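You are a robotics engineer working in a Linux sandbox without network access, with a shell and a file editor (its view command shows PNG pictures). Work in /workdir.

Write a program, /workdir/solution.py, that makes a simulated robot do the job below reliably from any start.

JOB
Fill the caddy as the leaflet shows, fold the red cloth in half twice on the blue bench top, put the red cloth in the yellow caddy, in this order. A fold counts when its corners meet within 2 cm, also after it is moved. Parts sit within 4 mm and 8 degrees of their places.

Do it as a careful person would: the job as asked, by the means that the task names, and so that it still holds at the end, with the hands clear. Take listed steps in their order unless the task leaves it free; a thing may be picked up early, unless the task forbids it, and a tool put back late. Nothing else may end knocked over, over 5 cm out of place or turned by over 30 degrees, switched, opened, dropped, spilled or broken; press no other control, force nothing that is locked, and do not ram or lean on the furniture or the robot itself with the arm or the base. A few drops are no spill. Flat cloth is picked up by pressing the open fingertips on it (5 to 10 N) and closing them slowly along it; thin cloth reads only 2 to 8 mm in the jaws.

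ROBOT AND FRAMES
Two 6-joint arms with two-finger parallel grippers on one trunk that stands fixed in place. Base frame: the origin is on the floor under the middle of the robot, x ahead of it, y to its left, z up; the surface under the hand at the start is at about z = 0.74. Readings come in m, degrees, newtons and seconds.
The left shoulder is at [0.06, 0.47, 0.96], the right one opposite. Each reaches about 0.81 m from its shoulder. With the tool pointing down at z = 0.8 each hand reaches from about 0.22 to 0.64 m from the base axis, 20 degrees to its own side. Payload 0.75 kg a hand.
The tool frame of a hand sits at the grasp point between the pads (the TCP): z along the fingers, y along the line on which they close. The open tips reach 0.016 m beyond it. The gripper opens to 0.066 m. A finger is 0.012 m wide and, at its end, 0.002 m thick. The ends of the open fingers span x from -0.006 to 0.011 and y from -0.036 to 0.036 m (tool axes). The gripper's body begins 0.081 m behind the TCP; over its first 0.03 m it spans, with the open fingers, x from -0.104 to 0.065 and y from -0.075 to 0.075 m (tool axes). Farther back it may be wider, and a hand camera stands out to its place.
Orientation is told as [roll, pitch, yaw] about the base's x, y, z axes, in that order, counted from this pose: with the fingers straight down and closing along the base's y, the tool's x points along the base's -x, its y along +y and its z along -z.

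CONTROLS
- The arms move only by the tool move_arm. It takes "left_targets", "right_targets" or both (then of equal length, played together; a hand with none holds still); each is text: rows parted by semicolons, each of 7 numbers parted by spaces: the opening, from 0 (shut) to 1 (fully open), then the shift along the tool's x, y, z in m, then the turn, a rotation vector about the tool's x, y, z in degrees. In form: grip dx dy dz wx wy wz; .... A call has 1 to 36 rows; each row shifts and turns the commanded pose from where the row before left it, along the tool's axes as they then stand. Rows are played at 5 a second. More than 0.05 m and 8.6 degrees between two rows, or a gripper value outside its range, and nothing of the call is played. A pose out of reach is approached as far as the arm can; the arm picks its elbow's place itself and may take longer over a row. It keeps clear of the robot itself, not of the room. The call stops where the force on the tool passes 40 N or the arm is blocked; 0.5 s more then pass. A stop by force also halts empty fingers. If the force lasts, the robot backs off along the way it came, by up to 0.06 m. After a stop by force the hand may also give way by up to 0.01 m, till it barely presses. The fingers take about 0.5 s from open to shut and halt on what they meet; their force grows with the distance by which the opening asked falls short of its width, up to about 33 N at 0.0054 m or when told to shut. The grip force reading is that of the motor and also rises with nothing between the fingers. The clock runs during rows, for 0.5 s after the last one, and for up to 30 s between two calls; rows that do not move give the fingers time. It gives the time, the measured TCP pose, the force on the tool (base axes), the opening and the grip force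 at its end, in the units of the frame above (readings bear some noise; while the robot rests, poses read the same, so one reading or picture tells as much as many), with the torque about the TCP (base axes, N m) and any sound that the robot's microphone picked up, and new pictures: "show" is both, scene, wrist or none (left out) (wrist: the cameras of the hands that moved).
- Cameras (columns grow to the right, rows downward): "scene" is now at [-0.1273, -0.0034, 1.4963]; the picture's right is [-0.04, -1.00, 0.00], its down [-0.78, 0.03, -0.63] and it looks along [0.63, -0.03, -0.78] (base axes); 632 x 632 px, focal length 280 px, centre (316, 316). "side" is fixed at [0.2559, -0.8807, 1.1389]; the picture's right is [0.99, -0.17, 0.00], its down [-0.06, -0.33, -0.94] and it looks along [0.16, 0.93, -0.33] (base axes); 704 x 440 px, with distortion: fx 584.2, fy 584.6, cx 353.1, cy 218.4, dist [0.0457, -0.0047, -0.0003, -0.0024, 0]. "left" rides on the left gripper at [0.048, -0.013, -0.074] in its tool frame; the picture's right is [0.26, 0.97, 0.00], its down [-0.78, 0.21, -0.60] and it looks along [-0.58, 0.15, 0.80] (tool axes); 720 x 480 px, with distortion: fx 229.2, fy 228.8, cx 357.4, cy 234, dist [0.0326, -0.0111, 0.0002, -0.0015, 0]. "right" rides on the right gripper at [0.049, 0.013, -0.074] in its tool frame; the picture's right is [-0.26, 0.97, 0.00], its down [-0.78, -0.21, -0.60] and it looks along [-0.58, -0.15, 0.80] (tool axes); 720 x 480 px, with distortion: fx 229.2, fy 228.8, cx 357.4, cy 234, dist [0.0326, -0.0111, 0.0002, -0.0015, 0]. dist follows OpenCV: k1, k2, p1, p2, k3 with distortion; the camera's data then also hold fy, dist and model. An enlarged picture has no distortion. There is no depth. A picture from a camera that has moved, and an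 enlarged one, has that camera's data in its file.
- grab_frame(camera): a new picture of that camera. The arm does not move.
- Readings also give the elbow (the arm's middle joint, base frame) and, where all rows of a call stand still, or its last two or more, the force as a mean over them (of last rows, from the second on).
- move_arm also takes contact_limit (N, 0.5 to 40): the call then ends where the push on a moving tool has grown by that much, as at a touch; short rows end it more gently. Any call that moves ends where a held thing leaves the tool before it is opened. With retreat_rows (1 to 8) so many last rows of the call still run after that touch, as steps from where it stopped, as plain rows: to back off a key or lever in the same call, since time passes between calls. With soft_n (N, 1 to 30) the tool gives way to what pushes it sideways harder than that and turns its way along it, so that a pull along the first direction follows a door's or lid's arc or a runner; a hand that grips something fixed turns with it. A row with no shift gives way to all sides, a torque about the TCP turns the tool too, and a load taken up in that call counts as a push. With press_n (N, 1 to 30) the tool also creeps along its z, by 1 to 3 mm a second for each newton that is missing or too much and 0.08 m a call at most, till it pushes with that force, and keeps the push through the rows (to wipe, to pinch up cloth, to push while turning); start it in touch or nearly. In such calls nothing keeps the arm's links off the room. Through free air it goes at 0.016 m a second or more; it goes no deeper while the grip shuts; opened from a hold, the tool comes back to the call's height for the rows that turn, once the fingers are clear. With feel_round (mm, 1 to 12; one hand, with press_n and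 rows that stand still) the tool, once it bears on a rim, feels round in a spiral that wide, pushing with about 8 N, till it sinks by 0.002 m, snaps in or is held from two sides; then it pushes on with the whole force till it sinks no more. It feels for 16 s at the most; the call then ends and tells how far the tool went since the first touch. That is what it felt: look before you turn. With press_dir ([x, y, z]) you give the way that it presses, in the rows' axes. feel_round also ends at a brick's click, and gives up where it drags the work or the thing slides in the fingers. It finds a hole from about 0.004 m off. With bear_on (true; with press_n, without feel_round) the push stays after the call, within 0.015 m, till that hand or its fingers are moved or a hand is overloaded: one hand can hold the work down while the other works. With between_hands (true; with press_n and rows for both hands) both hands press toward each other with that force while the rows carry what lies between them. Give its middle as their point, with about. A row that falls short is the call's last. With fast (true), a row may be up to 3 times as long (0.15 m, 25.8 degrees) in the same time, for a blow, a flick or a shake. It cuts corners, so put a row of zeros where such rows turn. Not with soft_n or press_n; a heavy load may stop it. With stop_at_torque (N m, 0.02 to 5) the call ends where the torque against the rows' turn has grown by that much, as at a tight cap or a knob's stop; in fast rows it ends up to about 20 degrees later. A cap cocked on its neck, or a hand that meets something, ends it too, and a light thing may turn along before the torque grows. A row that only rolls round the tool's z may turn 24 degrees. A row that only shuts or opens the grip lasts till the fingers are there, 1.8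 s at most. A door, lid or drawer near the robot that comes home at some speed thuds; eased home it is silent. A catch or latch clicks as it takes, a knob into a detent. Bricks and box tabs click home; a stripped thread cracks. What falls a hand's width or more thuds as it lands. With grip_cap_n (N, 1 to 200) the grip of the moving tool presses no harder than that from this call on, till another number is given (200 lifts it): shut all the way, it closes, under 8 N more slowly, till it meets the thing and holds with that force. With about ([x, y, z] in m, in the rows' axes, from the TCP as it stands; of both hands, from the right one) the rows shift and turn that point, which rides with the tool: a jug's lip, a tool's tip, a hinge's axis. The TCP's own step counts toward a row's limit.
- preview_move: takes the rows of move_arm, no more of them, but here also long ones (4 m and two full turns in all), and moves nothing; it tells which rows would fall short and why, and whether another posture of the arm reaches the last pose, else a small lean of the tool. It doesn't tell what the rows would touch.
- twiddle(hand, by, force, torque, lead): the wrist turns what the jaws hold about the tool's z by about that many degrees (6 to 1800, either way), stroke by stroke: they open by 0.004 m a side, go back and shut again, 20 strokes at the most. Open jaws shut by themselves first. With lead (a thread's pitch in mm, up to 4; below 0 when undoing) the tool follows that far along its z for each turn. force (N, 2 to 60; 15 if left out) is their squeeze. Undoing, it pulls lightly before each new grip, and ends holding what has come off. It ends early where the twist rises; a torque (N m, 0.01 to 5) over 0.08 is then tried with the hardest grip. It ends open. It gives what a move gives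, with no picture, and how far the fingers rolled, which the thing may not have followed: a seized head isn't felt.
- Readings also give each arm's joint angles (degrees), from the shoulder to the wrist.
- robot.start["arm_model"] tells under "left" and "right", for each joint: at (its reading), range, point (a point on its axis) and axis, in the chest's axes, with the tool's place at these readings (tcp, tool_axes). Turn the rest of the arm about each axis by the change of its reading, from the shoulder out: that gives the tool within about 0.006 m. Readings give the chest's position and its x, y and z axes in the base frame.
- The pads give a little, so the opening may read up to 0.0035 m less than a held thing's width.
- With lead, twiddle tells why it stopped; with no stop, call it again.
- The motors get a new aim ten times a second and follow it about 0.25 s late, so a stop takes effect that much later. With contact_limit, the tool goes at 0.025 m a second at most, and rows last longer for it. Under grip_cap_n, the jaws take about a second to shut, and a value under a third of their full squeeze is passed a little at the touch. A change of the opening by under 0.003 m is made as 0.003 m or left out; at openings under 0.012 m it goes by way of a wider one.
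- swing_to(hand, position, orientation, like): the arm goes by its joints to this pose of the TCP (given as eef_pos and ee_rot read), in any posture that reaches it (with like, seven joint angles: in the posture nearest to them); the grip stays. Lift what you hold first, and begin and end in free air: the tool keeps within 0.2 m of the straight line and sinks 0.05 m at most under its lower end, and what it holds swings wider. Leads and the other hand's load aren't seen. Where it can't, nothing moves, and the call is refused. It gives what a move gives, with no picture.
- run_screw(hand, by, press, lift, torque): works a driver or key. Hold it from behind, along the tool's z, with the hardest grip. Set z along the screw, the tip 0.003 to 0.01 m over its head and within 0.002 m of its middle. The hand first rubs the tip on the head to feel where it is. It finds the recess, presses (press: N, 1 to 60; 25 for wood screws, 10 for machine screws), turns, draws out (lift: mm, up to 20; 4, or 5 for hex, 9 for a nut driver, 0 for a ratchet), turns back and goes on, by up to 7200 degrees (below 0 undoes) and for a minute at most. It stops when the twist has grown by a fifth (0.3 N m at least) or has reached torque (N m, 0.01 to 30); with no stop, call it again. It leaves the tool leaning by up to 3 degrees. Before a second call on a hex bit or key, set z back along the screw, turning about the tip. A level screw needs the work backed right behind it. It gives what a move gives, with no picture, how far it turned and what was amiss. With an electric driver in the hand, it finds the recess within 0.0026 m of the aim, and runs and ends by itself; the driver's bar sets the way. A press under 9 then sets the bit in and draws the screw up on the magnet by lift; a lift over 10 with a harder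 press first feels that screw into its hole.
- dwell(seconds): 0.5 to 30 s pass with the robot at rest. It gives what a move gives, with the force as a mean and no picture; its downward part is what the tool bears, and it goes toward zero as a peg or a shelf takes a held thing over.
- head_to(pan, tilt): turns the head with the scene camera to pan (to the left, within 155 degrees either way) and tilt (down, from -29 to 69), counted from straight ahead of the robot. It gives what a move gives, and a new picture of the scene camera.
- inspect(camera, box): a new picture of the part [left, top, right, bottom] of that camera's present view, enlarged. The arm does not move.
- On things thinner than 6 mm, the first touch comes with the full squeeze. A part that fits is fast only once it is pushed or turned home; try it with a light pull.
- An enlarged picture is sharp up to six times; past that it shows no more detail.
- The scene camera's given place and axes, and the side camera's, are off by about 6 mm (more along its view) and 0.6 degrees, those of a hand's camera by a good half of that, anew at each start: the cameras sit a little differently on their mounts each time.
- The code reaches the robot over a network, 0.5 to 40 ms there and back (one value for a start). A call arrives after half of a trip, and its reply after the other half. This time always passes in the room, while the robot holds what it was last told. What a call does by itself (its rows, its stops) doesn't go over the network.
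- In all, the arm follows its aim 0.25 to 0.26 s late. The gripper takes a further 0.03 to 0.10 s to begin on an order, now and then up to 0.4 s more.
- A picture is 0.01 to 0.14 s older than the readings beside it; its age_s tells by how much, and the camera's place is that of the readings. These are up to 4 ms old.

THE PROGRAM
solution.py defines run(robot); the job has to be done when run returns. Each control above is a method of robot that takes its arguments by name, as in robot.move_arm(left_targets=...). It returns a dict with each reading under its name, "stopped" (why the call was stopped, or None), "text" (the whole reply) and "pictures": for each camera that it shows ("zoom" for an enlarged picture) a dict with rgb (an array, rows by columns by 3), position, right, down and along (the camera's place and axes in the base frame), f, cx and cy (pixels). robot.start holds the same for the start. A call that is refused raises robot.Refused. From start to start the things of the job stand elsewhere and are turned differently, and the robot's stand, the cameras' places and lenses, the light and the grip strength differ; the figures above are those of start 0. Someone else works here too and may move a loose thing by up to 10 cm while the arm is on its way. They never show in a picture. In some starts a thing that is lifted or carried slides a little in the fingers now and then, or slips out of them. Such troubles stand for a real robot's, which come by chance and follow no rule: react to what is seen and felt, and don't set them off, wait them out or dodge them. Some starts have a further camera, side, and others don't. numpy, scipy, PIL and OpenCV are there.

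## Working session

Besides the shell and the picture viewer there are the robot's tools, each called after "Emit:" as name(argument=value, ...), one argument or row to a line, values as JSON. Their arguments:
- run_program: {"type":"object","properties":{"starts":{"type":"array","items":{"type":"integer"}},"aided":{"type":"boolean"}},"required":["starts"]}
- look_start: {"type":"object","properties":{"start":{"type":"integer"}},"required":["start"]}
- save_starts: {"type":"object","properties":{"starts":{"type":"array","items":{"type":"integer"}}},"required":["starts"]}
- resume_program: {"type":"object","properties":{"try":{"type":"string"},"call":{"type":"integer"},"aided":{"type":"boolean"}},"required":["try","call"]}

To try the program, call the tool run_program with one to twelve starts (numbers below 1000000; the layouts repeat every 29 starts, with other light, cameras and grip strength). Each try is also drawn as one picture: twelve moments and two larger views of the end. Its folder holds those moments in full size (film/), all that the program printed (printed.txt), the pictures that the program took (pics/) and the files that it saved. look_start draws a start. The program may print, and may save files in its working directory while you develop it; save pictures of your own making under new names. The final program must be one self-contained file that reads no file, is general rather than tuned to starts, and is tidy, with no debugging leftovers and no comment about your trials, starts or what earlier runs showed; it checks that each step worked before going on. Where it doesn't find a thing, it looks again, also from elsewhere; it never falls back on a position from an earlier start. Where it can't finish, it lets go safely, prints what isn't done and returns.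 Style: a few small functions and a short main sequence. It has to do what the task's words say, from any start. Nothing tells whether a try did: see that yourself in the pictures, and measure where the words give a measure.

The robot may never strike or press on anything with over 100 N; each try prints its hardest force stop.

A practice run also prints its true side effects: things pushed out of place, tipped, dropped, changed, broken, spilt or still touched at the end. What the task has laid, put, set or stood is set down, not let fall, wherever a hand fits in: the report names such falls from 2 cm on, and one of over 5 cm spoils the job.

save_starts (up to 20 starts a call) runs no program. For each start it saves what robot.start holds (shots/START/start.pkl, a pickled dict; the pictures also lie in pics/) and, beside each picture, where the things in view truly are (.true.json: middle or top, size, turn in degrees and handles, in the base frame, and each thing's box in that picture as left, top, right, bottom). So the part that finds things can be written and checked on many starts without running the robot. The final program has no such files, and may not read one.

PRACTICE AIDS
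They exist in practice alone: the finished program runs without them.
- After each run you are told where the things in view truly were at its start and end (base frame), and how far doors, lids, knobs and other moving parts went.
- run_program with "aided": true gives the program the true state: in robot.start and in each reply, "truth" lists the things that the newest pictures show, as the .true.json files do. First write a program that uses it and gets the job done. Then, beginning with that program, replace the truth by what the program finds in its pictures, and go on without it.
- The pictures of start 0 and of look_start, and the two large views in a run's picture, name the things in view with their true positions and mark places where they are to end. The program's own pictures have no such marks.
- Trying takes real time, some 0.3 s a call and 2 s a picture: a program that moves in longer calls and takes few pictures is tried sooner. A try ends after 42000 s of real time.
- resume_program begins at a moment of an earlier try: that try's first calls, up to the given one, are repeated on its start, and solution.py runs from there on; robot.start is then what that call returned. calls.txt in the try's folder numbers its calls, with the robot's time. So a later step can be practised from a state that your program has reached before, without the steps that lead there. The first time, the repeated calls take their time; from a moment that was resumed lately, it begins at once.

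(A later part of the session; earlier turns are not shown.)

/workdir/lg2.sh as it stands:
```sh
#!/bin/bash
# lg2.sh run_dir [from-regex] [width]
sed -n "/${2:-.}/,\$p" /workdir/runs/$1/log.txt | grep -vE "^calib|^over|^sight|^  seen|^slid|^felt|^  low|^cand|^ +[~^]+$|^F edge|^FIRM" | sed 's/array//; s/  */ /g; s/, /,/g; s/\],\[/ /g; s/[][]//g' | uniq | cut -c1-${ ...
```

```bash
cd /workdir && cat src/a_base.py src/c_arm.py
```

```text
"""Fill the sampling caddy, fold the cloth twice and lay it in the caddy.

Poses are 4 x 4 matrices in the base frame; lengths are in metres.
"""
import collections
import contextlib
import itertools
import re

import cv2
import numpy as np
from scipy.spatial.transform import Rotation

inv, norm, rad = np.linalg.inv, np.linalg.norm, np.radians
UP = np.array([0.0, 0.0, 1.0])
DOWN = np.diag([-1.0, 1.0, -1.0])   # the tool's axes with the fingers straight down
TIP = np.array([[1, 0, 0, 0.0025], [0, 1, 0, 0], [0, 0, 1, 0.016], [0, 0, 0, 1]])   # between the fingertips
BENCH = 0.74
RIM = 0.034                         # height of the caddy's block of holes
WALL = 0.0255                       # height of the caddy's walls
FLOOR = 0.005                       # height of the caddy's floor
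BAY = np.array([-0.028, 0, FLOOR])  # the middle of the caddy's open bay
HOLES = {                           # x, y and radius in the caddy's frame, as the leaflet shows
    "red": (0.1, -0.099, 0.0185), "green": (0.1, -0.052, 0.0185),
    "blue": (0.1, -0.005, 0.0185), "purple": (0.1, 0.042, 0.0185),
    "spirit": (0.1, 0.079, 0.0134), "thermometer": (0.0825, 0.109, 0.0077),
    "marker": (0.1175, 0.109, 0.0077)}


class Trouble(Exception):
    """A step did not work."""


# ---------------------------------------------------------------- geometry

def turn(vector):
    return Rotation.from_rotvec(vector).as_matrix()


def frame(axes=np.eye(3), origin=(0, 0, 0)):
    pose = np.eye(4)
    pose[:3, :3], pose[:3, 3] = axes, origin
    return pose


def nudge(step):
    """The pose of a shift and a rotation vector."""
    return frame(turn(step[3:6]), step[:3])


def twist(pose):
    return np.r_[pose[:3, 3], Rotation.from_matrix(pose[:3, :3]).as_rotvec()]


def apply(pose, points):
    return np.asarray(points) @ pose[:3, :3].T + pose[:3, 3]


def apply_each(poses, edges):
    return np.einsum("kij,snj->skni", poses[:, :3, :3], edges) + poses[:, None, :3, 3]


def shifted(pose, by):
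    return frame(pose[:3, :3], pose[:3, 3] + by)


def gap(start, goal):
    """Shift and rotation vector from one pose to another, in base axes."""
    return np.r_[(goal - start)[:3, 3], twist(goal @ inv(start))[3:]]


def blend(start, goal, share):
    step = gap(start, goal) * share
    return frame(turn(step[3:]) @ start[:3, :3], start[:3, 3] + step[:3])


def unit(vector):
    return vector / (norm(vector, axis=-1, keepdims=True) + 1e-12)


def heading(vector):
    return np.arctan2(vector[1], vector[0])


def along(angle):
    return np.array([np.cos(angle), np.sin(angle), 0.0])


def tool_pose(point, yaw, tilt=0.0):
    """The fingers lean from straight down toward `yaw` and close level, across it."""
    return frame(turn(UP * yaw) @ turn([0, -tilt, 0]) @ DOWN, point)


def tip_pose(point, yaw, tilt=0.0, roll=0.0):
    """The same with the fingertips at the point, and rolled about the level line along `yaw`."""
    return frame(turn(along(yaw) * roll) @ tool_pose(point, yaw, tilt)[:3, :3], point) @ inv(TIP)


def leaned(pose, spin):
    """A tool's pose turned about its fingertips."""
    tips = pose @ TIP
    return frame(turn(spin) @ tips[:3, :3], tips[:3, 3]) @ inv(TIP)


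def on_bench(point, yaw=0.0):
    return frame(turn(UP * yaw), (point[0], point[1], BENCH))


def slopes(function, at):
    """The value of a function and its Jacobian."""
    value = function(at)
    return value, np.stack([(function(at + 1e-5 * e) - value) / 1e-5 for e in np.eye(len(at))], 1)


# ---------------------------------------------------------------- the arms

JOINTS = [0, 1, 3, 4, 5, 6]
STRETCH = 0.588                     # the wrist's greatest working distance from the shoulder
STIFFNESS = np.array([43, 150, 130, 10, 37, 10])   # of the joints, N m per radian
WRIST = 0.2                         # from the wrist to the TCP


class Arm:
    """One arm. It learns how the true hand differs from the readings and makes up for friction."""

    def __init__(self, cell, side):
        self.cell, self.side = cell, side
        model, chest = cell.reply["arm_model"][side], np.array(cell.reply["chest position"])
        self.pivots = np.array(model["point"])[JOINTS] + chest
        self.axes = unit(np.array(model["axis"])[JOINTS])
        self.zero = rad(model["at"])[JOINTS]
        self.limits = rad(model["range"])[JOINTS]
        self.rest = frame(Rotation.from_matrix(np.transpose(model["tool_axes"])).as_matrix(), model["tcp"] + chest)
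        self.shoulder = self.pivots[1]
        self.aim = self.read()
        self.mount = inv(self.aim) @ cell.lenses[side].told
        # Errors: six joint offsets, the camera's mount, and the arm's place in the scene camera's frame.
        self.errors = np.zeros(16)
        self.doubt = np.diag(np.square([0.01, 0.012, 0.02, 0.04, 0.03, 0.04, *MOUNT_SPREAD, 0.008, 0.008, 0.002, 0.01]))
        self.leaning = np.zeros(6)  # the way each joint moved last
        self.stopped = False
        self.grip = 1.0
        self.held = None            # the pose of a held part in the tool's frame

    def reading(self, name):
        return self.cell.reply[f"{self.side}_{name}"]

    def read(self):
        axes = Rotation.from_euler("xyz", self.reading("ee_rot"), degrees=True).as_matrix()
        return frame(axes @ DOWN, self.reading("eef_pos"))

    def chain(self, angles):
        """The tool's pose at these joint angles, and its Jacobian."""
        pose, pivots, axes = np.eye(4), [], []
        for pivot, axis, spin in zip(self.pivots, self.axes, turn(self.axes * (angles - self.zero)[:, None])):
            pivots.append(apply(pose, pivot))
            axes.append(pose[:3, :3] @ axis)
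            pose = pose @ frame(spin, pivot - spin @ pivot)
        pose = pose @ self.rest
        return pose, np.c_[np.cross(axes, pose[:3, 3] - pivots), axes].T

    def solve(self, goal, angles):
        """Joint angles near the given ones that reach the goal, or come within a centimetre of it."""
        for damping in np.repeat([1e-6, 1e-3], 30):
            pose, jacobian = self.chain(angles)
            miss = gap(pose, goal)
            if norm(miss) < 2e-5:
                return angles
            step = np.linalg.solve(jacobian.T @ jacobian + damping * np.eye(6), jacobian.T @ miss)
            angles = angles + step * min(1, 0.3 / norm(step))
        if norm(miss) > 0.01:
            raise Trouble(f"the {self.side} hand can't reach {goal[:3, 3].round(2)}")
        return angles

    def angles(self):
        return self.solve(self.read(), rad(self.reading("joint angles"))[JOINTS])

    def stand(self, errors):
        return frame(turn(UP * errors[15]), errors[12:15] + self.shoulder) @ frame(origin=-self.shoulder)

    def hand(self, angles=None, errors=None):
        """The true pose of the tool."""
        errors = self.errors if errors is None else errors
        return self.stand(errors) @ self.chain((self.angles() if angles is None else angles) + errors[:6])[0]

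    def tip(self):
        return (self.hand() @ TIP)[:3, 3]

    def eye(self, angles=None, errors=None):
        """The true pose of the hand's camera."""
        return self.hand(angles, errors) @ self.mount @ nudge((self.errors if errors is None else errors)[6:12])

    def motors(self, goal, near):
        """The joint readings at which the tool truly is at the goal."""
        return self.solve(inv(self.stand(self.errors)) @ goal, near + self.errors[:6]) - self.errors[:6]

    def learn(self, mismatch, noise):
        """Update the errors so that a measurement's mismatch shrinks (a Kalman step)."""
        miss, slope = slopes(mismatch, self.errors)
        gain = self.doubt @ slope.T @ inv(slope @ self.doubt @ slope.T + noise)
        self.errors = self.errors - gain @ miss
        self.doubt = self.doubt - gain @ slope @ self.doubt + np.diag([1e-6] * 6 + [0] * 10)

    def learn_eye(self, eye, information):
        angles = self.angles()
        self.learn(lambda errors: twist(inv(eye) @ self.eye(angles, errors)),
                   inv(information + np.eye(6)) + np.diag(np.repeat([0.0008, 0.0025], 3) ** 2))

    def lag(self, angles, leaning):
        """How far the joints rest from their aims, by weight and by friction."""
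        lever = norm(self.chain(angles)[0][:2, 3] - self.shoulder[:2]) - 0.05 * abs(np.sin(angles[[1, 2, 4]].sum()))
        sag = np.array([0, 2.8 * lever, 0.35, 0, 0, 0])
        return rad(sag - leaning * np.array([0.13, 0.15 + 1.8 * lever, 0.55, 0.2, 0.3, 0.25]))

    def bearing(self, point):
        return heading(point - self.shoulder)

    def stretch(self, pose):
        return norm(pose[:3, 3] - WRIST * pose[:3, 2] - self.shoulder)

    def reaches(self, pose):
        return self.stretch(pose) <= STRETCH

    def bend(self, pose):
        """The sine of the angle by which the tool points below the forearm; near 0 the wrist would spin."""
        wrist = pose[:3, 3] - WRIST * pose[:3, 2] - self.shoulder
        slope = np.arcsin(wrist[2] / norm(wrist)) - np.arccos(min(norm(wrist) / 0.6, 1))
        return unit(wrist[:2]) @ pose[:2, 2] * np.sin(slope) - pose[2, 2] * np.cos(slope)

    def least_tilt(self, point):
        """The least lean from straight down with which the tool reaches a point (inf: it can't)."""
        return next((tilt for tilt in rad(np.arange(0, 71, 2))
                     if self.reaches(tool_pose(point, self.bearing(point), tilt))), np.inf)

    def raised(self, pose, height):
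        """A pose lifted by some height, and drawn toward the shoulder as far as the arm needs."""
        pose = shifted(pose, UP * height)
        while not self.reaches(pose):
            pose = shifted(pose, -0.005 * along(self.bearing(pose[:3, 3])))
        return pose

    def eased(self, pose):
        """A pose leaned about its fingertips as far as the arm needs to reach it."""
        axis = unit(np.cross(pose[:3, 2], pose[:3, 3] - self.shoulder))
        for angle in rad(np.arange(70)):
            if self.reaches(leaned(pose, axis * angle)):
                return leaned(pose, axis * angle)
        raise Trouble(f"the {self.side} hand can't reach {pose[:3, 3].round(2)}")

    def aims(self, path):
        """The poses to command so that the tool truly follows a path."""
        angles = self.angles()
        bias = 0 if self.stopped else angles - self.solve(self.aim, angles) - self.lag(angles, self.leaning)
        aims = []
        for pose in path:
            ahead = self.motors(pose, angles)
            self.leaning = np.where(np.abs(ahead - angles) > rad(0.04), np.sign(ahead - angles), self.leaning)
            angles = ahead
            aims.append(self.chain(angles - self.lag(angles, self.leaning) - bias)[0])
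        return aims

    def move(self, *goals, **options):
        return self.cell.move({self: goals}, **options)

    def settle(self, goal, within=0.002, tries=4):
        for _ in range(tries):
            if norm(gap(self.hand(), goal) * np.repeat([1, 0.1], 3)) < within:
                break
            self.move(goal)

    def jaws(self, *openings, **options):
        """Work the fingers, one row for each opening, while the tool stays."""
        return self.cell.play({self: [(self.aim, opening) for opening in openings]}, **options)

    def loaded(self, aim, force):
        """The aim with which the soft joints push by a further force."""
        angles = self.solve(aim, self.angles())
        return self.chain(angles + force @ self.chain(angles)[1][:3] / STIFFNESS)[0]

    def press(self, pose, newtons, way=-UP):
        """Bear on the bench with the fingertips of a pose, learning where it is. Gives the aim without the push."""
        for _ in range(5):
            self.settle(shifted(pose, -way * 0.012), 0.003)
            self.move(pose, step=0.004)
            light = self.aim
            self.touched=self.hand() #DEV
            self.cell.play({self: [(self.loaded(light, way * newtons * share), self.grip) for share in (0.4, 0.7, 1, 1)]})
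            angles, miss = self.angles(), (self.hand() - pose) @ TIP
            print('felt',way[1:],mm(miss[:3,3]),self.reading('force')) #DEV
            self.learn(lambda errors: way @ ((self.hand(angles, errors) - pose) @ TIP)[:3, 3:], [[0.001 ** 2]])
            if abs(way @ miss[:3, 3]) < 0.0025:
                return light
            self.cell.play({self: [(light, self.grip)]})
        raise Trouble(f"the {self.side} hand doesn't find the bench")

    def creep(self, point, shift):
        """Shift a point of the tool by a few millimetres, without reversing the shoulder or elbow.
        Gives the shift that is due."""
        angles = self.angles()
        pose, jacobian = self.chain(angles + self.errors[:6])
        lever = jacobian[:3] + np.cross(jacobian[3:].T, pose[:3, :3] @ point).T
        step = np.linalg.solve(jacobian, [0, 0, shift[2], 0, 0, 0])
        onward = np.where(np.isin(range(6), (1, 2)) & (step * self.leaning < 0), 0, step)
        if 0.4 * shift[2] ** 2 < lever[2] @ onward * shift[2] < 2 * shift[2] ** 2:
            step = onward
        sideways = lever[:2, [0, 4]]
        step[[0, 4]] += np.linalg.solve(sideways.T @ sideways + 0.005 * np.eye(2), sideways.T @ (shift - lever @ step)[:2])
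        before, self.leaning = self.leaning, np.where(np.abs(step) > rad(0.03), np.sign(step), self.leaning)
        slack = 0.8 * (self.lag(angles, before) - self.lag(angles, self.leaning))
        self.cell.play({self: [(self.chain(self.solve(self.aim, angles) + step + slack)[0], self.grip)]})
        return lever @ step

    def posture(self, goal):
        """The joint readings for a pose, with the elbow up and all joints within their ranges."""
        side = 1 if self.side == "left" else -1
        bearing = self.bearing(goal[:3, 3])
        spin = (bearing - heading(goal[:3, 1]) + 1.5 * np.pi) % (2 * np.pi) - np.pi
        angles = self.motors(goal, np.array([-side * bearing, 0.4, 1.3, 0, 1.2, -side * spin]))
        if np.any(np.abs(angles - self.limits.mean(1)) > np.diff(self.limits)[:, 0] / 2 - rad(4)):
            raise Trouble(f"the {self.side} arm has no posture for {goal[:3, 3].round(2)}")
        return angles

    def swing(self, goal):
        """Go through free air to a pose, by the joints; this also tells the arm's aim anew."""
        angles = self.posture(goal)
        self.leaning = np.sign(angles - self.angles())
        aim = self.chain(angles - self.lag(angles, self.leaning))[0]
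        euler = Rotation.from_matrix(aim[:3, :3] @ DOWN).as_euler("xyz", degrees=True)
        try:
            self.cell.call("swing_to", hand=self.side, position=aim[:3, 3].tolist(), orientation=euler.tolist(),
                           like=np.insert(np.degrees(angles), 2, 0).tolist())
            self.aim, self.stopped = aim, False
        except self.cell.robot.Refused:
            self.carry(goal)

    def carry(self, goal):
        """Go gently to a pose by the joints, never below the lower end."""
        start, end = self.angles(), self.posture(goal)
        count = int(np.abs(end - start).max() / rad(5)) + 2
        path = [self.hand(angles) for angles in np.linspace(start, end, count)]
        low = min(path[0][2, 3], goal[2, 3])
        self.move(*(shifted(pose, UP * max(0, low - pose[2, 3])) for pose in path[1:]))

    def park(self):
        side = 1 if self.side == "left" else -1
        aside = tool_pose((0.27, 0.62 * side, 1.08), rad(35 * side))
        if norm(gap(self.hand(), aside)[:3]) > 0.05:
            self.swing(aside)

    def look(self, points=None):
        """A picture of the hand's camera, enlarged on the points if any are given."""
        view = self.cell.picture(self.side, self.eye(), points)
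        view.pose = self.eye()
        return view

    def sight_fingers(self):
        """Learn how the camera sits, from the open fingers in its picture. Tells whether they were seen clearly."""
        x, information, met = fit_fingers(self.look(), self.mount)
        print('fingers',self.side,met.mean().round(2),(x*U).round(1)) #DEV
        if met.mean() > 0.7:
            self.learn(lambda errors: errors[6:12] - x, inv(information + np.eye(6)) + np.diag(np.square(MOUNT_SPREAD / 6)))
        return met.mean() > 0.7

    def sight(self, points=None, least=80):
        """Measure the camera's pose on the caddy, and learn from it if at least so many edges are met."""
        view, caddy, fresh = self.look(points), self.cell.caddy, self.doubt[3:6, 3:6].trace() > 1e-3
        if fresh:
            spins = turn(rad(list(itertools.product(range(-8, 9), range(-8, 9), range(-6, 7, 2)))))
            seen = best_overlap(view, np.array([view.pose @ frame(s) @ inv(view.pose) @ caddy for s in spins]))
            view.pose = caddy @ inv(seen) @ view.pose
        eye, information, met = fit_caddy(view, caddy)
        print('calib',self.side,met.sum(),(gap(view.pose,eye)*U).round(1)) #DEV
        if met.sum() >= least and (fresh or norm(gap(view.pose, eye)[:3]) < 0.025):
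            self.learn_eye(eye, information)


def short_rows(rows):
    """Each arm's list of (pose, opening), with long steps cut into those that a call allows."""
    short, aims = {arm: [] for arm in rows}, [arm.aim for arm in rows]
    for row in zip(*rows.values()):
        steps = [gap(aim, pose) for aim, (pose, _) in zip(aims, row)]
        parts = 1 + int(max(max(norm(step[:3]) / 0.049, norm(step[3:]) / rad(8.4)) for step in steps))
        for arm, aim, (pose, opening) in zip(rows, aims, row):
            short[arm] += [(blend(aim, pose, (i + 1) / parts), opening) for i in range(parts)]
        aims = [pose for pose, _ in row]
    return short


def row_text(aim, rows):
    steps = [twist(inv(a) @ b) * np.repeat([1, 180 / np.pi], 3) for a, b in itertools.pairwise([aim, *(pose for pose, _ in rows)])]
    return ";".join(" ".join(f"{value:.5f}" for value in [opening, *step]) for step, (_, opening) in zip(steps, rows))


class Cell:
    """The robot and what it knows of the bench."""

    def __init__(self, robot):
        self.robot, self.reply = robot, robot.start
        self.lenses = {name: View(picture) for name, picture in robot.start["pictures"].items()}
        self.left, self.right = self.arms = [Arm(self, side) for side in ("left", "right")]
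        self.scene_error = np.eye(4)
        self.caddy = None           # its pose

    def call(self, control, **arguments):
        reply = getattr(self.robot, control)(**arguments)
        if "left_eef_pos" in reply:
            self.reply = reply
        return reply

    def picture(self, camera, pose, points):
        if points is None:
            return View(self.call("grab_frame", camera=camera)["pictures"][camera])
        self.lenses[camera].pose = pose
        return View(self.call("inspect", camera=camera, box=self.lenses[camera].box(points))["pictures"]["zoom"])

    def scene(self, points=None):
        """A picture of the scene camera, enlarged on the points if any are given."""
        view = self.picture("scene", self.scene_error @ self.lenses["scene"].told, points)
        view.pose = self.scene_error @ view.told
        return view

    def clear(self):
        """Take the empty hands out of the scene camera's view."""
        for arm in self.arms:
            if arm.grip > 0:
                arm.park()

    def turn_head(self, pan):
        """Turn the scene camera, which keeps the error of its mount. Gives its picture."""
        before, view = self.lenses["scene"].told, View(self.call("head_to", pan=pan, tilt=50)["pictures"]["scene"])
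        self.scene_error = view.told @ inv(before) @ self.scene_error @ before @ inv(view.told)
        self.lenses["scene"], view.pose = view, self.scene_error @ view.told
        return view

    def play(self, rows, **options):
        """Command each arm's list of (pose, opening). Cloth that gathers in the fingers can end a call
        as if it had left them; then the rest is played anew."""
        for _ in range(20):
            rows = short_rows(rows)
            count = min(36, *map(len, rows.values()))
            reply = self.call("move_arm", **options,
                              **{f"{arm.side}_targets": row_text(arm.aim, rows[arm][:count]) for arm in rows})
            stop = reply["stopped"]
            for arm in rows:
                aim, arm.grip = rows[arm][count - 1]
                arm.aim, arm.stopped = arm.read() if stop else aim, bool(stop)
            if stop and ("left the tool" not in stop or any(arm.held is not None for arm in rows)):
                raise Trouble(stop)
            done = min(int(re.search(r"\d+", stop)[0]), count) - 1 if stop else count
            rows = {arm: todo[done:] for arm, todo in rows.items()}
            if not all(rows.values()):
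                return
        raise Trouble("the cloth keeps slipping")

    def move(self, goals, step=0.035, **options):
        """Take arms together along straight lines through their lists of true poses."""
        paths, starts = {arm: [] for arm in goals}, [arm.hand() for arm in goals]
        for ends in zip(*goals.values()):
            steps = [gap(a, b) for a, b in zip(starts, ends)]
            parts = 1 + int(max(max(norm(s[:3]) / step, norm(s[3:]) / rad(7)) for s in steps))
            for arm, a, b in zip(goals, starts, ends):
                paths[arm] += [blend(a, b, (i + 1) / parts) for i in range(parts)]
            starts = ends
        return self.play({arm: [(aim, arm.grip) for aim in arm.aims(path)] for arm, path in paths.items()}, **options)


def caddy_corners(caddy, margin=0.0):
    return apply(caddy, list(itertools.product((-0.13 - margin, 0.13 + margin), (-0.124 - margin, 0.124 + margin), (0, RIM))))


def survey(cell):
    """Find the caddy, and level the scene camera on it."""
    cell.clear()
    for pan in (0, -20, 20):
        with contextlib.suppress(Trouble):
            seen = find_caddy(cell.scene(caddy_corners(spot_caddy(cell.turn_head(pan)), 0.05)))
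            cell.caddy = on_bench(seen[:3, 3], heading(seen[:, 0]))
            cell.scene_error = cell.caddy @ inv(seen) @ cell.scene_error
            return
    raise Trouble("the caddy isn't seen")


def calibrate(arm):
    """Look at the fingers, and at the caddy from several postures, to learn the arm's errors."""
    middle, mount_known = arm.cell.caddy[:3, 3], False
    bearing, distance = arm.bearing(middle), min(norm((middle - arm.shoulder)[:2]), 0.68)
    arm.jaws(1)
    for height, back, swerve, spin in ((0.28, 0.1, 0, 0), (0.2, 0.06, 0.12, -50), (0.2, 0.06, -0.12, 50), (0.24, 0.2, 0, 0)):
        point = on_bench(arm.shoulder + along(bearing + swerve) * (distance - back))[:3, 3] + UP * height
        tilt = max(min(np.arctan2(norm((middle - point)[:2]), height) - rad(25), rad(36)), arm.least_tilt(point))
        arm.swing(tool_pose(point, heading(middle - point), tilt) @ frame(turn(UP * rad(spin))))
        mount_known = mount_known or arm.sight_fingers()
        arm.sight(caddy_corners(arm.cell.caddy, 0.04) if arm.doubt[3:6, 3:6].trace() < 1e-3 else None)
```

```bash
cd /workdir && cat src/d_fill.py; cat strip.py mkf.sh sm.py st.py
```

```text
# ---------------------------------------------------------------- filling the caddy

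CARRY = 0.135                       # how far a part is lifted to pass over the others


def corners_round(part, pose, margin):
    reach = part.radius + margin
    return apply(pose, list(itertools.product((-reach, reach), (-reach, reach), (-0.01, part.height + 0.005))))


def seat(caddy, part):
    """A part's pose in its hole."""
    return caddy @ frame(origin=(*HOLES[part.name][:2], FLOOR))


def grasp(part, foot, yaw, tilt):
    return tool_pose(foot + UP * part.grip, yaw, tilt)


def work_area(cell):
    y = cell.caddy[1, 3]
    return np.array(list(itertools.product((0.2, 0.7), (y - 0.36, y + 0.5), (BENCH, BENCH + 0.12))))


def overview(cell):
    """A scene picture of the work area; if the caddy has been moved, it is found anew."""
    cell.clear()
    if abs(cell.reply["head pan, tilt"][0]) > 5:
        cell.turn_head(0)
    view, corners = cell.scene(work_area(cell)), caddy_corners(cell.caddy)
    eye, _, met = fit_caddy(view, cell.caddy, (0.003, 0.005))
    keep('over',view,cell.right,PARTS[0],T=dict(TRUTH),G=getattr(cell,'G',None)) #DEV
    print('over',met.sum(),np.abs(view.pixel(corners, eye) - view.pixel(corners)).max().round(1)) #DEV
    if met.sum() < 80 or np.abs(view.pixel(corners, eye) - view.pixel(corners)).max() > 3:
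        survey(cell)
        view = cell.scene(work_area(cell))
    return view


def lookouts(cell, view):
    """Pictures to search in, each with its camera: the scene's, then the hands' from above."""
    yield view, cell.scene
    for arm, y in ((cell.right, cell.caddy[1, 3]), (cell.left, cell.caddy[1, 3] + 0.35)):
        point = np.array([0.3, np.clip(y, arm.shoulder[1] - 0.4, arm.shoulder[1] + 0.4), 1.1])
        arm.swing(tool_pose(point, 0, rad(15)))
        yield arm.look(work_area(cell)), arm.look
        arm.park()


def seated(cell, part):
    """Whether a part's cap shows where it belongs, to one of the cameras."""
    goal = seat(cell.caddy, part)
    for _, camera in lookouts(cell, None):
        view = camera(corners_round(part, goal, 0.03))
        cover = coverage(view, colours(view) == part.cap, goal[None, :3, 3],
                         np.linspace(part.cap_foot + 0.003, part.height, 5), np.linspace(-0.6, 0.6, 5) * part.cap_radius)
        print('seated',part.name,cover,err(cell,part,goal)) #DEV
        if cover[0] > 0.18:
            return True
    return False


def locate(cell, view, part):
    """The pose of a standing part. In its stand a pen may lean; it is then taken as upright under its top."""
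    for view, camera in lookouts(cell, view):
        for guess in find_part(view, part):
            close = camera(corners_round(part, guess, 0.03))
            for lean in (0.003, 0.06):
                pose, share = fit_part(close, part, guess, (0.012, 0.012, 0.003, lean, lean))
                keep('cand',close,cell.right,part,fit=pose,G=getattr(cell,'G',None)) #DEV
                print('cand',part.name,lean,round(share,2),pose[:3,3],pose[:2,2]) #DEV
                if share > 0.47:
                    return frame(origin=apply(pose, UP * part.height) - UP * part.height)
    raise Trouble(f"the {part.name} isn't seen standing anywhere")


def awkwardness(arm, part, foot, yaw, tilt):
    """How awkward it is to hold a standing part in this way; inf if the arm can't."""
    pose = grasp(part, foot, yaw, tilt)
    swerve, stretch = np.arccos(np.cos(yaw - arm.bearing(foot))), arm.stretch(shifted(pose, UP * 0.04))
    bend = arm.bend(pose @ frame(origin=(0, 0, -0.055)))
    if swerve > rad(160) - 2 * tilt * (tilt > rad(20)) or not 0.2 + 0.25 * np.sin(tilt) < stretch <= STRETCH or bend < 0.12:
        return np.inf
    to_eye = unit(((pose @ arm.mount)[:3, 3] - foot)[:2])
    ways = [(seat(arm.cell.caddy, other)[:3, 3] - foot)[:2] for other in PARTS[:PARTS.index(part)]]
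    hidden = any(norm(way) < 0.055 and unit(way) @ to_eye > 0.7 for way in ways)
    strain = 10 * max(0, stretch - 0.555) + 2 * max(0, 0.35 - bend)
    return tilt + swerve * (0.05 + tilt) + strain + hidden


def plan(arm, part, start, goal, tilts):
    """The least awkward way to move a part between two points: (awkwardness, tilt, yaw to take, yaw to set down)."""
    yaws, ways = rad(np.arange(0, 360, 10)), []
    for tilt in rad(tilts):
        costs = np.array([[awkwardness(arm, part, foot, yaw, tilt) for yaw in yaws] for foot in (start, goal)])
        ways.append((costs.min(1).sum(), tilt, *yaws[costs.argmin(1)]))
    return min(ways)


def free_spots(cell, view):
    """Points of the bench and of the caddy's bay with nothing near them."""
    tones = colours(view)
    bench = np.array(list(itertools.product(np.arange(0.28, 0.56, 0.02), np.arange(-0.7, 0.3, 0.02), [BENCH])))
    bay = apply(cell.caddy, list(itertools.product((-0.09, -0.06, -0.03), (-0.08, -0.04, 0, 0.04, 0.08), [FLOOR])))
    round_them = [along(angle) * reach for angle in rad(np.arange(0, 360, 20)) for reach in (0.01, 0.022, 0.034)]
    return np.concatenate([spots[sample(np.float32(tones == colour), view.pixel(spots[:, None] + round_them)).min(1) > 0.5]
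                           for spots, colour in ((bench, "bench"), (bay, "yellow"))])


def choose_move(cell, spots, part, foot):
    """Arm, goal and way: into the hole if that can be done, else to a better place on the bench."""
    goal = seat(cell.caddy, part)
    for arm in (cell.right, cell.left):
        way = plan(arm, part, foot, goal[:3, 3], range(0, 31, 5))
        if way[0] < np.inf and (arm is cell.right or arm.stretch(grasp(part, goal[:3, 3], way[3], way[1])) < 0.56):
            return arm, goal, way
    top = UP * (part.grip + 0.04)
    arm = min(cell.arms, key=lambda arm: arm.least_tilt(foot + top) + (arm is cell.left) * 0.1)

    def by_way_of(spot):
        """The lean that the move to a spot needs, and how awkward it is to set down there and to take up again."""
        tilt, again = max(arm.least_tilt(at + top) for at in (foot, spot)), cell.right.least_tilt(spot + top)
        if tilt + again == np.inf:
            return np.inf, tilt
        return (min(awkwardness(arm, part, spot, arm.bearing(spot) + swerve, tilt) for swerve in (-0.5, 0, 0.5))
                + 2 * awkwardness(cell.right, part, spot, cell.right.bearing(spot), again)
                + 0.2 * norm(spot - foot) + 5 * max(0, 0.33 - spot[0])), tilt

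    costs, tilts = np.reshape([by_way_of(spot) for spot in spots], (-1, 2)).T
    for i in np.argsort(costs)[:np.isfinite(costs).sum()]:
        way = plan(arm, part, foot, spots[i], np.degrees(tilts[i]) + np.arange(0, 7, 2))
        if way[0] < np.inf:
            return arm, frame(origin=spots[i]), way
    raise Trouble(f"no arm can move the {part.name}")


def take(arm, part, pose, yaw, tilt):
    """Grip a standing part by its cap and lift it."""
    hover = grasp(part, pose[:3, 3], yaw, tilt) @ frame(origin=(0, 0, -0.055))
    arm.swing(arm.raised(hover, 0.06))
    arm.grip = 2 * part.cap_radius / 0.066 + 0.33
    arm.move(hover)
    view = arm.look(corners_round(part, pose, 0.025))
    seen, share = fit_near(view, part, pose)
    keep('take',view,arm,part,fit=seen,guess=pose) #DEV
    print('take',part.name,arm.side,round(share,2),(gap(pose,seen)*U).round(1)) #DEV
    if share < 0.45:
        raise Trouble(f"the {part.name} is no longer there")
    goal = grasp(part, seen[:3, 3] + (seen[:3, 2] - UP) * part.grip, yaw, tilt) @ frame(origin=(-0.0015, 0, 0))
    arm.move(goal @ frame(origin=(0, 0, -0.012)), step=0.02)
    arm.settle(goal, 0.0025, 3)
    arm.jaws(*np.arange(arm.grip - 0.07, (2 * part.cap_radius - 0.002) / 0.066, -0.055), 0, 0, grip_cap_n=25)
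    say(arm,'shut',goal) #DEV
    if not 2 * part.cap_radius - 0.005 < arm.reading("finger_gap") < 2 * part.radius + 0.004:
        raise Trouble(f"the fingers missed the {part.name}")
    hand = arm.hand()
    arm.held = inv(hand) @ frame(pose[:3, :3], seen[:3, 3])
    arm.move(shifted(hand, UP * 0.034), arm.raised(hand, CARRY), step=0.015)


def sight_held(arm, part, sightings, points=()):
    """Measure how the part lies in the fingers, in a picture that also holds the points.
    Reflections and edges behind it can mislead, so the sighting nearest to the others counts."""
    hand = arm.hand()
    view = arm.look([*corners_round(part, hand @ arm.held, 0.02), *points])
    pose, share = fit_part(view, part, hand @ arm.held, (0.004, 0.004, 0.004, 0.03, 0.03))
    slid, more = fit_part(view, part, hand @ arm.held, (0.008, 0.008, 0.02, 0.25, 0.25))
    print('held',TRUTH.get(N[part.name],{}).get('tilt'),round(share,2),round(more,2),(twist(inv(hand@arm.held)@pose)*U).round(1),(twist(inv(hand@arm.held)@slid)*U).round(1),'foot',(apply(inv(hand),pose[:3,3])*1e3).round(1),'cap',(apply(inv(hand)@pose,UP*part.grip)*1e3).round(1)) #DEV
    keep('held',view,arm,part,fit=pose,guess=hand@arm.held) #DEV
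    if max(share, more) < 0.45:
        raise Trouble(f"the {part.name} isn't seen in the fingers")
    if more > share + 0.12:
        sightings.clear()
        pose = slid
    sightings.insert(0, inv(hand) @ pose)
    arm.held = min(sightings, key=lambda held: sum(norm((held - other)[:3, 3]) for other in sightings))
    return view


def sight_hole(arm, part, goal, sightings):
    """Look at the held part over the caddy. Gives its seat as the arm would go to it, if enough of the caddy shows."""
    caddy = arm.cell.caddy
    view = sight_held(arm, part, sightings, corners_round(part, seat(caddy, part), 0.04)[::2] + UP * RIM)
    eye, _, met = fit_caddy(view, caddy)
    print('hole',met.sum(),(gap(view.pose,eye)*U).round(1),((seat(view.pose @ inv(eye) @ caddy, part)-goal)[:3,3]*1e3).round(1)) #DEV
    return seat(view.pose @ inv(eye) @ caddy, part) if met.sum() >= 20 else goal


def upright(arm, goal, yaw):
    """The tool's pose, at about that yaw, that stands the held part on the goal."""
    pose = goal @ inv(arm.held)
    return goal @ frame(turn(UP * (yaw + np.pi / 2 - heading(pose[:, 1])))) @ inv(arm.held)


def lower(arm, goal, mouth):
    """Lower the held part's foot to the goal, or till it meets something; it is brought dead on line
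    at the height of the hole's mouth. Gives the height that is left."""
    lagging, foot = 0, (arm.hand() @ arm.held)[:3, 3]
    for _ in range(40):
        miss, height = goal[:3, 3] - foot, foot[2] - goal[2, 3]
        if height < 0.001 or lagging > 0.0045:
            break
        inside = height < mouth - 0.005
        off_line = 0 < height - mouth < 0.005 and norm(miss[:2]) > 0.0006 and lagging < 0.002
        drop = min(height, 0.005) if inside else 0 if off_line else 0.002
        due = foot + arm.creep(arm.held[:3, 3], np.r_[miss[:2] * (0 if inside else 0.8), -drop])
        foot = (arm.hand() @ arm.held)[:3, 3]
        lagging = max(0, 0.9 * lagging + foot[2] - due[2])
        print('  low',((foot-goal[:3,3])*1e3).round(1),drop,round(lagging*1e3,1),arm.reading('force')) #DEV
    return foot[2] - goal[2, 3]


def let_go(arm, room):
    """Open by so much and withdraw."""
    arm.jaws(*np.minimum((np.r_[0.003, 0.007, room] + arm.reading("finger_gap")) / 0.066, 1))
    arm.held, hand = None, arm.hand()
    arm.move(arm.raised(hand, 0.035), arm.raised(hand, 0.09), step=0.015)


def feel_in(arm, goal):
    """Feel round for the hole with a part that bears on its rim. Gives the height that is left."""
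    arm.cell.call("move_arm", **{f"{arm.side}_targets": "0 0 0 0 0 0 0; 0 0 0 0 0 0 0"},
                  press_n=5, feel_round=4, press_dir=(-arm.hand()[2, :3]).tolist())
    arm.aim, arm.stopped = arm.read(), True
    return (arm.hand() @ arm.held - goal)[2, 3]


def insert(arm, part, yaw):
    """Put the held part into its hole."""
    goal, mouth = seat(arm.cell.caddy, part), RIM - FLOOR
    arm.carry(arm.raised(upright(arm, goal, yaw), CARRY))
    for attempt in range(4):
        sightings = [arm.held]
        for height in (0.055, 0.035 - 0.004 * attempt, 0.012):
            arm.move(arm.raised(upright(arm, goal, yaw), mouth + height), step=0.015)
            goal = sight_hole(arm, part, goal, sightings)
        left = lower(arm, goal, mouth)
        print('left',part.name,round(left*1e3,1)) #DEV
        if left > 0.012:
            left = feel_in(arm, goal)
            print('felt-in',part.name,round(left*1e3,1)) #DEV
        if left < 0.012:
            return let_go(arm, 0.011)
        arm.move(arm.raised(arm.hand(), 0.03), step=0.01)
    raise Trouble(f"the {part.name} doesn't go into its hole")


def stand(arm, part, goal, yaw):
    """Stand the held part on the bench."""
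    arm.carry(arm.raised(upright(arm, goal, yaw), CARRY))
    sightings = [arm.held]
    for height in (0.06, 0.03):
        arm.move(arm.raised(upright(arm, goal, yaw), height), step=0.015)
        with contextlib.suppress(Trouble):
            sight_held(arm, part, sightings)
    arm.move(shifted(upright(arm, goal, yaw), UP * 0.014), step=0.015)
    lower(arm, frame(origin=(*(arm.hand() @ arm.held)[:2, 3], goal[2, 3] - 0.02)), -1)
    if TRUTH: arm.cell.scene(corners_round(part,goal,.03)); print('stood',part.name,err(arm.cell,part,goal)) #DEV
    let_go(arm, 0.028)


def recover(arm, part, spots):
    """After a mishap: stand what the hand still holds on a free spot, and withdraw."""
    with contextlib.suppress(Trouble):
        if arm.held is not None and arm.reading("finger_gap") > 0.008:
            hand = arm.hand()
            arm.move(arm.raised(hand, 0.034), arm.raised(hand, 0.08), step=0.015)
            for spot in sorted(spots, key=lambda spot: norm(spot - hand[:3, 3])):
                if arm.reaches(shifted(upright(arm, frame(origin=spot), arm.bearing(spot)), UP * 0.04)):
                    return stand(arm, part, frame(origin=spot), arm.bearing(spot))
    if arm.held is not None and arm.reading("finger_gap") > 0.008:
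        raise Trouble(f"the {part.name} can't be put down")
    let_go(arm, 0.015)


def stow(cell, part):
    """Bring a part into its hole, by way of the bench where no one grip reaches both places."""
    view = overview(cell)
    for _ in range(7):
        spots, pose = free_spots(cell, view), locate(cell, view, part)
        print('loc',part.name,pose[:3,3],err(cell,part,pose)) #DEV
        arm, goal, (_, tilt, yaw, end_yaw) = choose_move(cell, spots, part, pose[:3, 3])
        print('plan',arm.side,goal[:3,3],np.degrees([tilt,yaw,end_yaw]).round()) #DEV
        direct = np.allclose(goal, seat(cell.caddy, part))
        try:
            take(arm, part, pose, yaw, tilt)
            insert(arm, part, end_yaw) if direct else stand(arm, part, goal, end_yaw)
        except Trouble as trouble:
            print(f"{trouble}; trying again")
            recover(arm, part, spots)
            direct = False
        view = overview(cell)
        if direct and seated(cell, part):
            return
        cell.clear()
    raise Trouble(f"the {part.name} isn't in its hole")


def fill(cell):
    for part in PARTS:
        stow(cell, part)


# strip.py: build the final, self-contained solution.py
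import re,subprocess
s=''.join(open(f'/workdir/src/{n}.py').read().rstrip('\n')+'\n\n\n' for n in 'a_base b_view b_item c_arm d_fill e_haul f_fold g_main'.split())
s='\n'.join(l for l in s.split('\n') if '#DEV' not in l).rstrip('\n')+'\n'
open('/workdir/solution.py','w').write(s); compile(s,'s','exec')
print(len(s.split('\n')),'lines; longest',max(map(len,s.split('\n'))),'; leftovers',re.findall(r"\b(?:V\[|TRUTH|keep\(|say\(|mm\()",s))
#!/bin/bash
/workdir/mk.sh d_fill e_haul f_fold x_dev x_dev2 g_main x_resume
# sm.py run: one summary per try
import sys,glob,re
for d in sorted(glob.glob(f'runs/{sys.argv[1]}_*'),key=lambda d:int(d.split('start')[1])):
    L=open(d+'/log.txt').read().split('\n'); k=int(d.split('start')[1]); o=[]; last=None; hauls=0
    for l in L:
        if l.startswith('C '): last=l
        S=lambda: re.search(r' S (\d+)',last)[1]
        if l.startswith('stood'): o.append('~'+l.split()[1][:2]+l.split()[-1][:-1])
        elif l.startswith('felt-in'): o.append('%'+l.split()[1][:2]+('+' if float(l.split()[2])<12 else '-'))
        elif l.startswith('SAVE fill'): o.append('FILL@%d'%float(l.split()[2]))
        elif l.startswith('Q '): o.append('Q'+'/'.join(re.findall(r'=(-?\d+)',l)))
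        elif l.startswith('SAVE fold1'): o.append('f1:'+'/'.join(re.search(r'pairs (\d+) (\d+)',last).groups()))
        elif l.startswith('F fold2'): o.append('d'+re.search(r' d (\[.*?\])',l)[1].replace(' ',''))
        elif l.startswith('SAVE fold '): o.append('f2:'+S())
        elif l.startswith('haul '): o.append('h')
        elif l.startswith('brink') and 'f2' in ''.join(o): o.append('turn:'+S())
        elif l.startswith(('C hang','C laid','C in')): o.append(l.split()[1]+':'+S())
        elif l.startswith('C bay'): o.append('bay:'+S()+re.search(r"'inF', (\[.*?\])",l.split("'inF', ")[0]+"'inF', "+'[0]')[1][:0])
        elif l.startswith('STOP') and 'sank' not in l: o.append('{'+l[5:45]+'}')
        elif 'trying again' in l: o.append('<'+l.split(';')[0][4:50]+'>')
        elif l.startswith(('Stopped','The job')): o.append(l.split('. Not')[0][:70])
    print(k,'L%d'%(k%29),re.sub(r'( h\b)+',lambda m:' %dh'%(len(m[0])//2),' '.join(o)))
import glob,re,sys,numpy as np
# corners relative to FR, in the packet's frame (u: toward the open end, v: toward the open long side), through the stages
for d in sorted(sum((glob.glob(f'runs/{p}_start*') for p in sys.argv[1:]),[]),key=lambda d:(d[:8],int(d.split('start')[1]))):
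    L=open(d+'/log.txt').read().split('\n'); out=[]; last=None; yaw=0; prev=None
    def show(tag,l,ang):
        m=re.search(r'(\[.*?\]) rel (\[\[.*?\]\]) S (\d+)',l); c=np.r_[[[0,0,0]],eval(m[2])].astype(float); c-=c[2]
        u=np.array([np.cos(ang),np.sin(ang),0]); v=np.array([-u[1],u[0],0])
        return f"{tag}{m[3]}:"+' '.join(f"{c[i]@u:.0f},{c[i]@v:.0f}" for i in (1,0,3))
    ang=0
    for i,l in enumerate(L):
        if l.startswith('C '): last=l
        if l.startswith('  seen'): ang=np.radians(float(l.split()[-1]))
        if l.startswith('caddy '): yaw=np.radians(float(re.search(r'\] (\S+) off',l)[1]))
        if l.startswith('SAVE fold '): out.append(show('f',last,ang-np.pi/2))
        if l.startswith('brink') and out: out.append(show('| t',last,ang+np.pi/2))
        if l.startswith('C in'): out.append(show('| i',last,yaw+np.pi/2))
        if l.startswith('C bay') and 'SAVE put_away' in ''.join(L[:i]): out.append(show('| e',last,yaw+np.pi/2))
    print(d[5:].replace('_start',':'),*out)
```

```bash
cd /workdir && ./lg2.sh 110_start20 'SAVE laid' 220 | head -70; ls runs/110_start20 runs/110_start20/film; cat src/x_dev2.py | head -60
```

```text
SAVE laid 701.0
haul 1.06 15 -0.037 0.122 0.029 0. 0.  0.485 -0.312 90
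wall r t 713.9  0.359 -0.04 0.767  1.3 -0.4 -1.6 0.2 -0.2 0.2 F -0.6,-1.5,7.1 gap 0.0037 31.8
hauled r t 723.5  0.36 -0.349 0.77  -1.8 -0.9 1.5 -0.2 1.2 -2.7 F -8.9,-3.9,-3.0 gap 0.0046 32.2
caddy  0.488 -0.336 81.0 off plan  4. -24. -9. seen  0. -1. 1. 0,0,0,0 1,0,0,0 9,-7,-16,19 0,1,0,0 1,1,0,0 2,0,0,0 2,0,0,0
haul 0.24 17 -0.083 0.122 0.029 -180. 0.  0.545 -0.254 178
wall r t 740.3  0.355 -0.399 0.768 -0.1 1.7 -1.4 -0.1 0.2 0.1 F 0.4,-0.2,6.8 gap 0.0037 32.2
hauled r t 751.2  0.622 -0.38 0.769 -0.9 -1.4 0.3 0.1 0.6 -2.1 F -20.9,-2.6,-0.5 gap 0.0056 32.1
caddy  0.573 -0.244 166.0 off plan  28. 10. -12. seen -0. 1. 0. 0,0,0,0 0,0,0,0 9,7,-16,21 -1,-1,0,0 0,0,0,0 0,0,0,0 0,0,0,0
haul 0.18 8 -0.043 0.122 0.029 -180. 0.  0.545 -0.254 178
wall r t 768.6  0.582 -0.371 0.765 -2.5 0.7 -4.3 -0.5 0.5 0.  F -10.8,-2.2,1.6 gap 0.0037 31.7
hauled r t 773.4  0.585 -0.382 0.772  2. -4.5 3.5 0. 0.2 -0.9 F -16.3,-3.5,-2.5 gap 0.0037 31.9
caddy  0.554 -0.261 176.0 off plan  9. -7. -2. seen -1. 1. 0. 0,-1,0,0 1,-1,0,0 7,7,-16,18 -1,-1,0,0 1,0,0,0 1,0,0,0 1,-1,0,0
SAVE put_away 782.4
seated purple 1. ((-0.1,-0.3,0.5),52,0)
seated blue 1. (( 0. ,-0.4,0.5),-35,0)
seated green 0.2 (( 6.2,7.5,-15.5),33,18)
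seated red 1. ((-1.7,-0.6,0.5),50,0)
seated spirit 1. ((0.4,0.8,0.5),-26,0)
seated thermometer 1. ((0.9,0.7,0.5),12,0)
seated marker 1. ((0.9,0.1,0.5),12,0)
C see 785.4 668,-357,12 rel -3,12,-6 -6,0,-5 -4,6,-2 S 14 pairs 7 12 0.772 0.26 
C bay 785.4 668,-357,12 rel -3,12,-6 -6,0,-5 -4,6,-2 S 14 pairs 7 12 0.772 0.26 ('inF',-89,85 -93,89 -73,-77 80,-59 54,115)
SAVE check 786.2
The job is done.
runs/110_start20:
calls.txt
check.pkl
d.pkl
fill.pkl
film
film.png
fold.pkl
fold1.pkl
laid.pkl
log.txt
pics
pinch.pkl
printed.txt
put_away.pkl
solution.py
turned.pkl

runs/110_start20/film:
00_0s.png
01_47s.png
02_103s.png
03_164s.png
04_254s.png
05_352s.png
06_447s.png
07_506s.png
08_583s.png
09_646s.png
10_730s.png
11_786s.png
V=dict(off=.0035,tilt=6,most=41,skip=0,tab=.024,gx=.06,hz=.003,hn=4,ex=.008,ey=.002)
def own(cell): return apply(cell.G, TRUTH['red cloth']['own_corners'])
def spread(c): return int(round(1e3*max(norm(a-b) for a in c for b in c)))
def mm(x): return (np.array(x)*1e3).round().astype(int).tolist()
def cloth_truth(cell,tag,seen=None,pic=False,F=None):
    if not TRUTH: return
    if pic:
        m=apply(cell.G,TRUTH['red cloth']['centre']); t=cell.left.tip(); m=(m+t)/2 if t[2]<1.06 else m; m[2]=.8; cell.scene(m+np.array([[-.15,.25,-.06],[.15,-.25,0],[.15,.2,.14],[-.15,-.25,-.06]]))
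    c=own(cell); t=TRUTH['red cloth']
    print('C',tag,cell.reply['time_s'],mm(c[0]-[0,0,BENCH]),'rel',mm(c[1:]-c[0]),'S',spread(c),'pairs',spread(c[[0,3]]),spread(c[[1,2]]),t['top_z'],t['lies_open'],
      '' if F is None else ('inF',mm(apply(inv(F),c)[:,:2].mean(0)),mm(apply(inv(F),apply(cell.G,t['corners']))[:,:2])))
    if seen is not None: print('  seen',mm((seen.corners-apply(cell.G,t['corners'])[[np.argmin(norm(apply(cell.G,t['corners'])-k,axis=1)) for k in seen.corners]])[:,:2]),'box-own',mm((seen.corner(0)-c[0])[:2]),mm((seen.corner(1)-c[1])[:2]),'size',mm([seen.depth,seen.width]),round(np.degrees(heading(seen.ahead))))
def intool(arm):
    if TRUTH: print('  tool',mm(apply(inv(arm.hand()@TIP),own(arm.cell))),arm.reading('finger_gap'),arm.reading('gripper_force'))
def caddy_truth(cell,pose):
    if not TRUTH: return
    t=TRUTH['yellow caddyT']; T=cell.G@frame(turn(UP*rad(t['yaw'])),(*t['top'][:2],BENCH))@frame(origin=(.028,0,0))
    print('caddy',T[:2,3],t['yaw'],'off plan',(gap(pose,T)*U).round()[[0,1,5]],'seen',(gap(T,cell.caddy)*U).round()[[0,1,5]],[np.r_[e[0],e[2]].round().astype(int).tolist() for p in PARTS for e in [err(cell,p,seat(T,p))] if e])
def begin(robot,arms=(0,1)):
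    cell=Cell(robot); _note(robot.start); k=layout(); survey(cell); cell.G=to_scene(cell)
    for i in arms: calibrate(cell.arms[i]); cell.arms[i].park()
    return cell,k
def save(cell,name='state'):
    if not TRUTH: return
    cell.clear(); cell.left.swing(tool_pose((0.27,0.62,1.085),rad(35))); print('SAVE',name,cell.reply['time_s']); pickle.dump(dict(start=getattr(cell,'first',cell.robot.start),more=getattr(cell,'more',{}),errors=[(a.errors,a.doubt,a.aim,a.leaning) for a in cell.arms],caddy=cell.caddy,G=cell.G,se=cell.scene_error,pan=round(cell.reply['head pan, tilt'][0]/10)*10),open(name+'.pkl','wb'))
def start_no(robot):
    import glob
    for f in glob.glob('/workdir/shots/*/start.pkl'):
        s=pickle.load(open(f,'rb'))
        if s['left_joint angles']==robot.start['left_joint angles'] and np.allclose(s['pictures']['scene']['position'],robot.start['pictures']['scene']['position'],atol=1e-5): return int(f.split('/')[-2])
    return -1
def inF(cell,tag,F,pic=False):
    if not TRUTH: return
    if pic: cell.scene(apply(F,[[-.18,.03,0],[.05,-.42,0],[.05,.03,.2],[-.18,-.42,0]]))
    c=apply(inv(F),own(cell)); print('F',tag,mm(c[[0,3,1,2]]),'d',mm((c[[0,3]].mean(0)-c[[1,2]].mean(0))[:2]),'S',spread(c),cell.left.reading('finger_gap'))
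def ab(cell,poses):
    if not TRUTH: return
    cell.view=cell.scene(box_round(cell.cloth.outline,.04)); c=own(cell); out=[]
    for arm,n,f in ((cell.left,0,3),(cell.right,1,2)):
        u=unit(c[f]-c[n]); t=arm.tip(); out.append(np.array([(t-c[n])@u,(c[f]-t)@u]))
    return np.array(out)
def pack(v): return dict(rgb=cv2.imencode('.png',v.rgb.astype(np.uint8))[1],pose=v.pose,focal=v.focal,centre=v.centre,dist=v.dist)
def pinch_note(cell,poses,A):
    if not TRUTH: return
    C=ab(cell,poses)
    print('Q',*[f"| t{np.degrees(np.arccos(-poses[a][2,2])):.0f} {mm(A[i,0]-A[i,1])} {mm(A[i]-C[i])} ={mm(C[i,0]-C[i,1])} g{a.reading('finger_gap')*1e4:.0f}" for i,a in enumerate(poses)])
    pickle.dump(dict(before=pack(cell.cloth.view),after=pack(cell.view),tips=[a.tip() for a in poses],own=own(cell),A=A,C=C,gaps=[a.reading('finger_gap') for a in poses]),open('pinch.pkl','ab'))
def lnote(cell,tag):
    if not TRUTH: return
    cell.scene([[.28,-.03,.74],[.6,-.03,.74],[.55,.25,.92],[.28,.25,.74]]); c=own(cell); l,r=cell.left.tip(),cell.right.tip()
    print('L',tag,'left',mm(c[0]-l),mm(c[3]-l),'right',mm(c[1]-r),mm(c[2]-r),'pairs',spread(c[[0,3]]),spread(c[[1,2]]),'bend',[round(float(a.bend(a.hand())),2) for a in cell.arms])
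```

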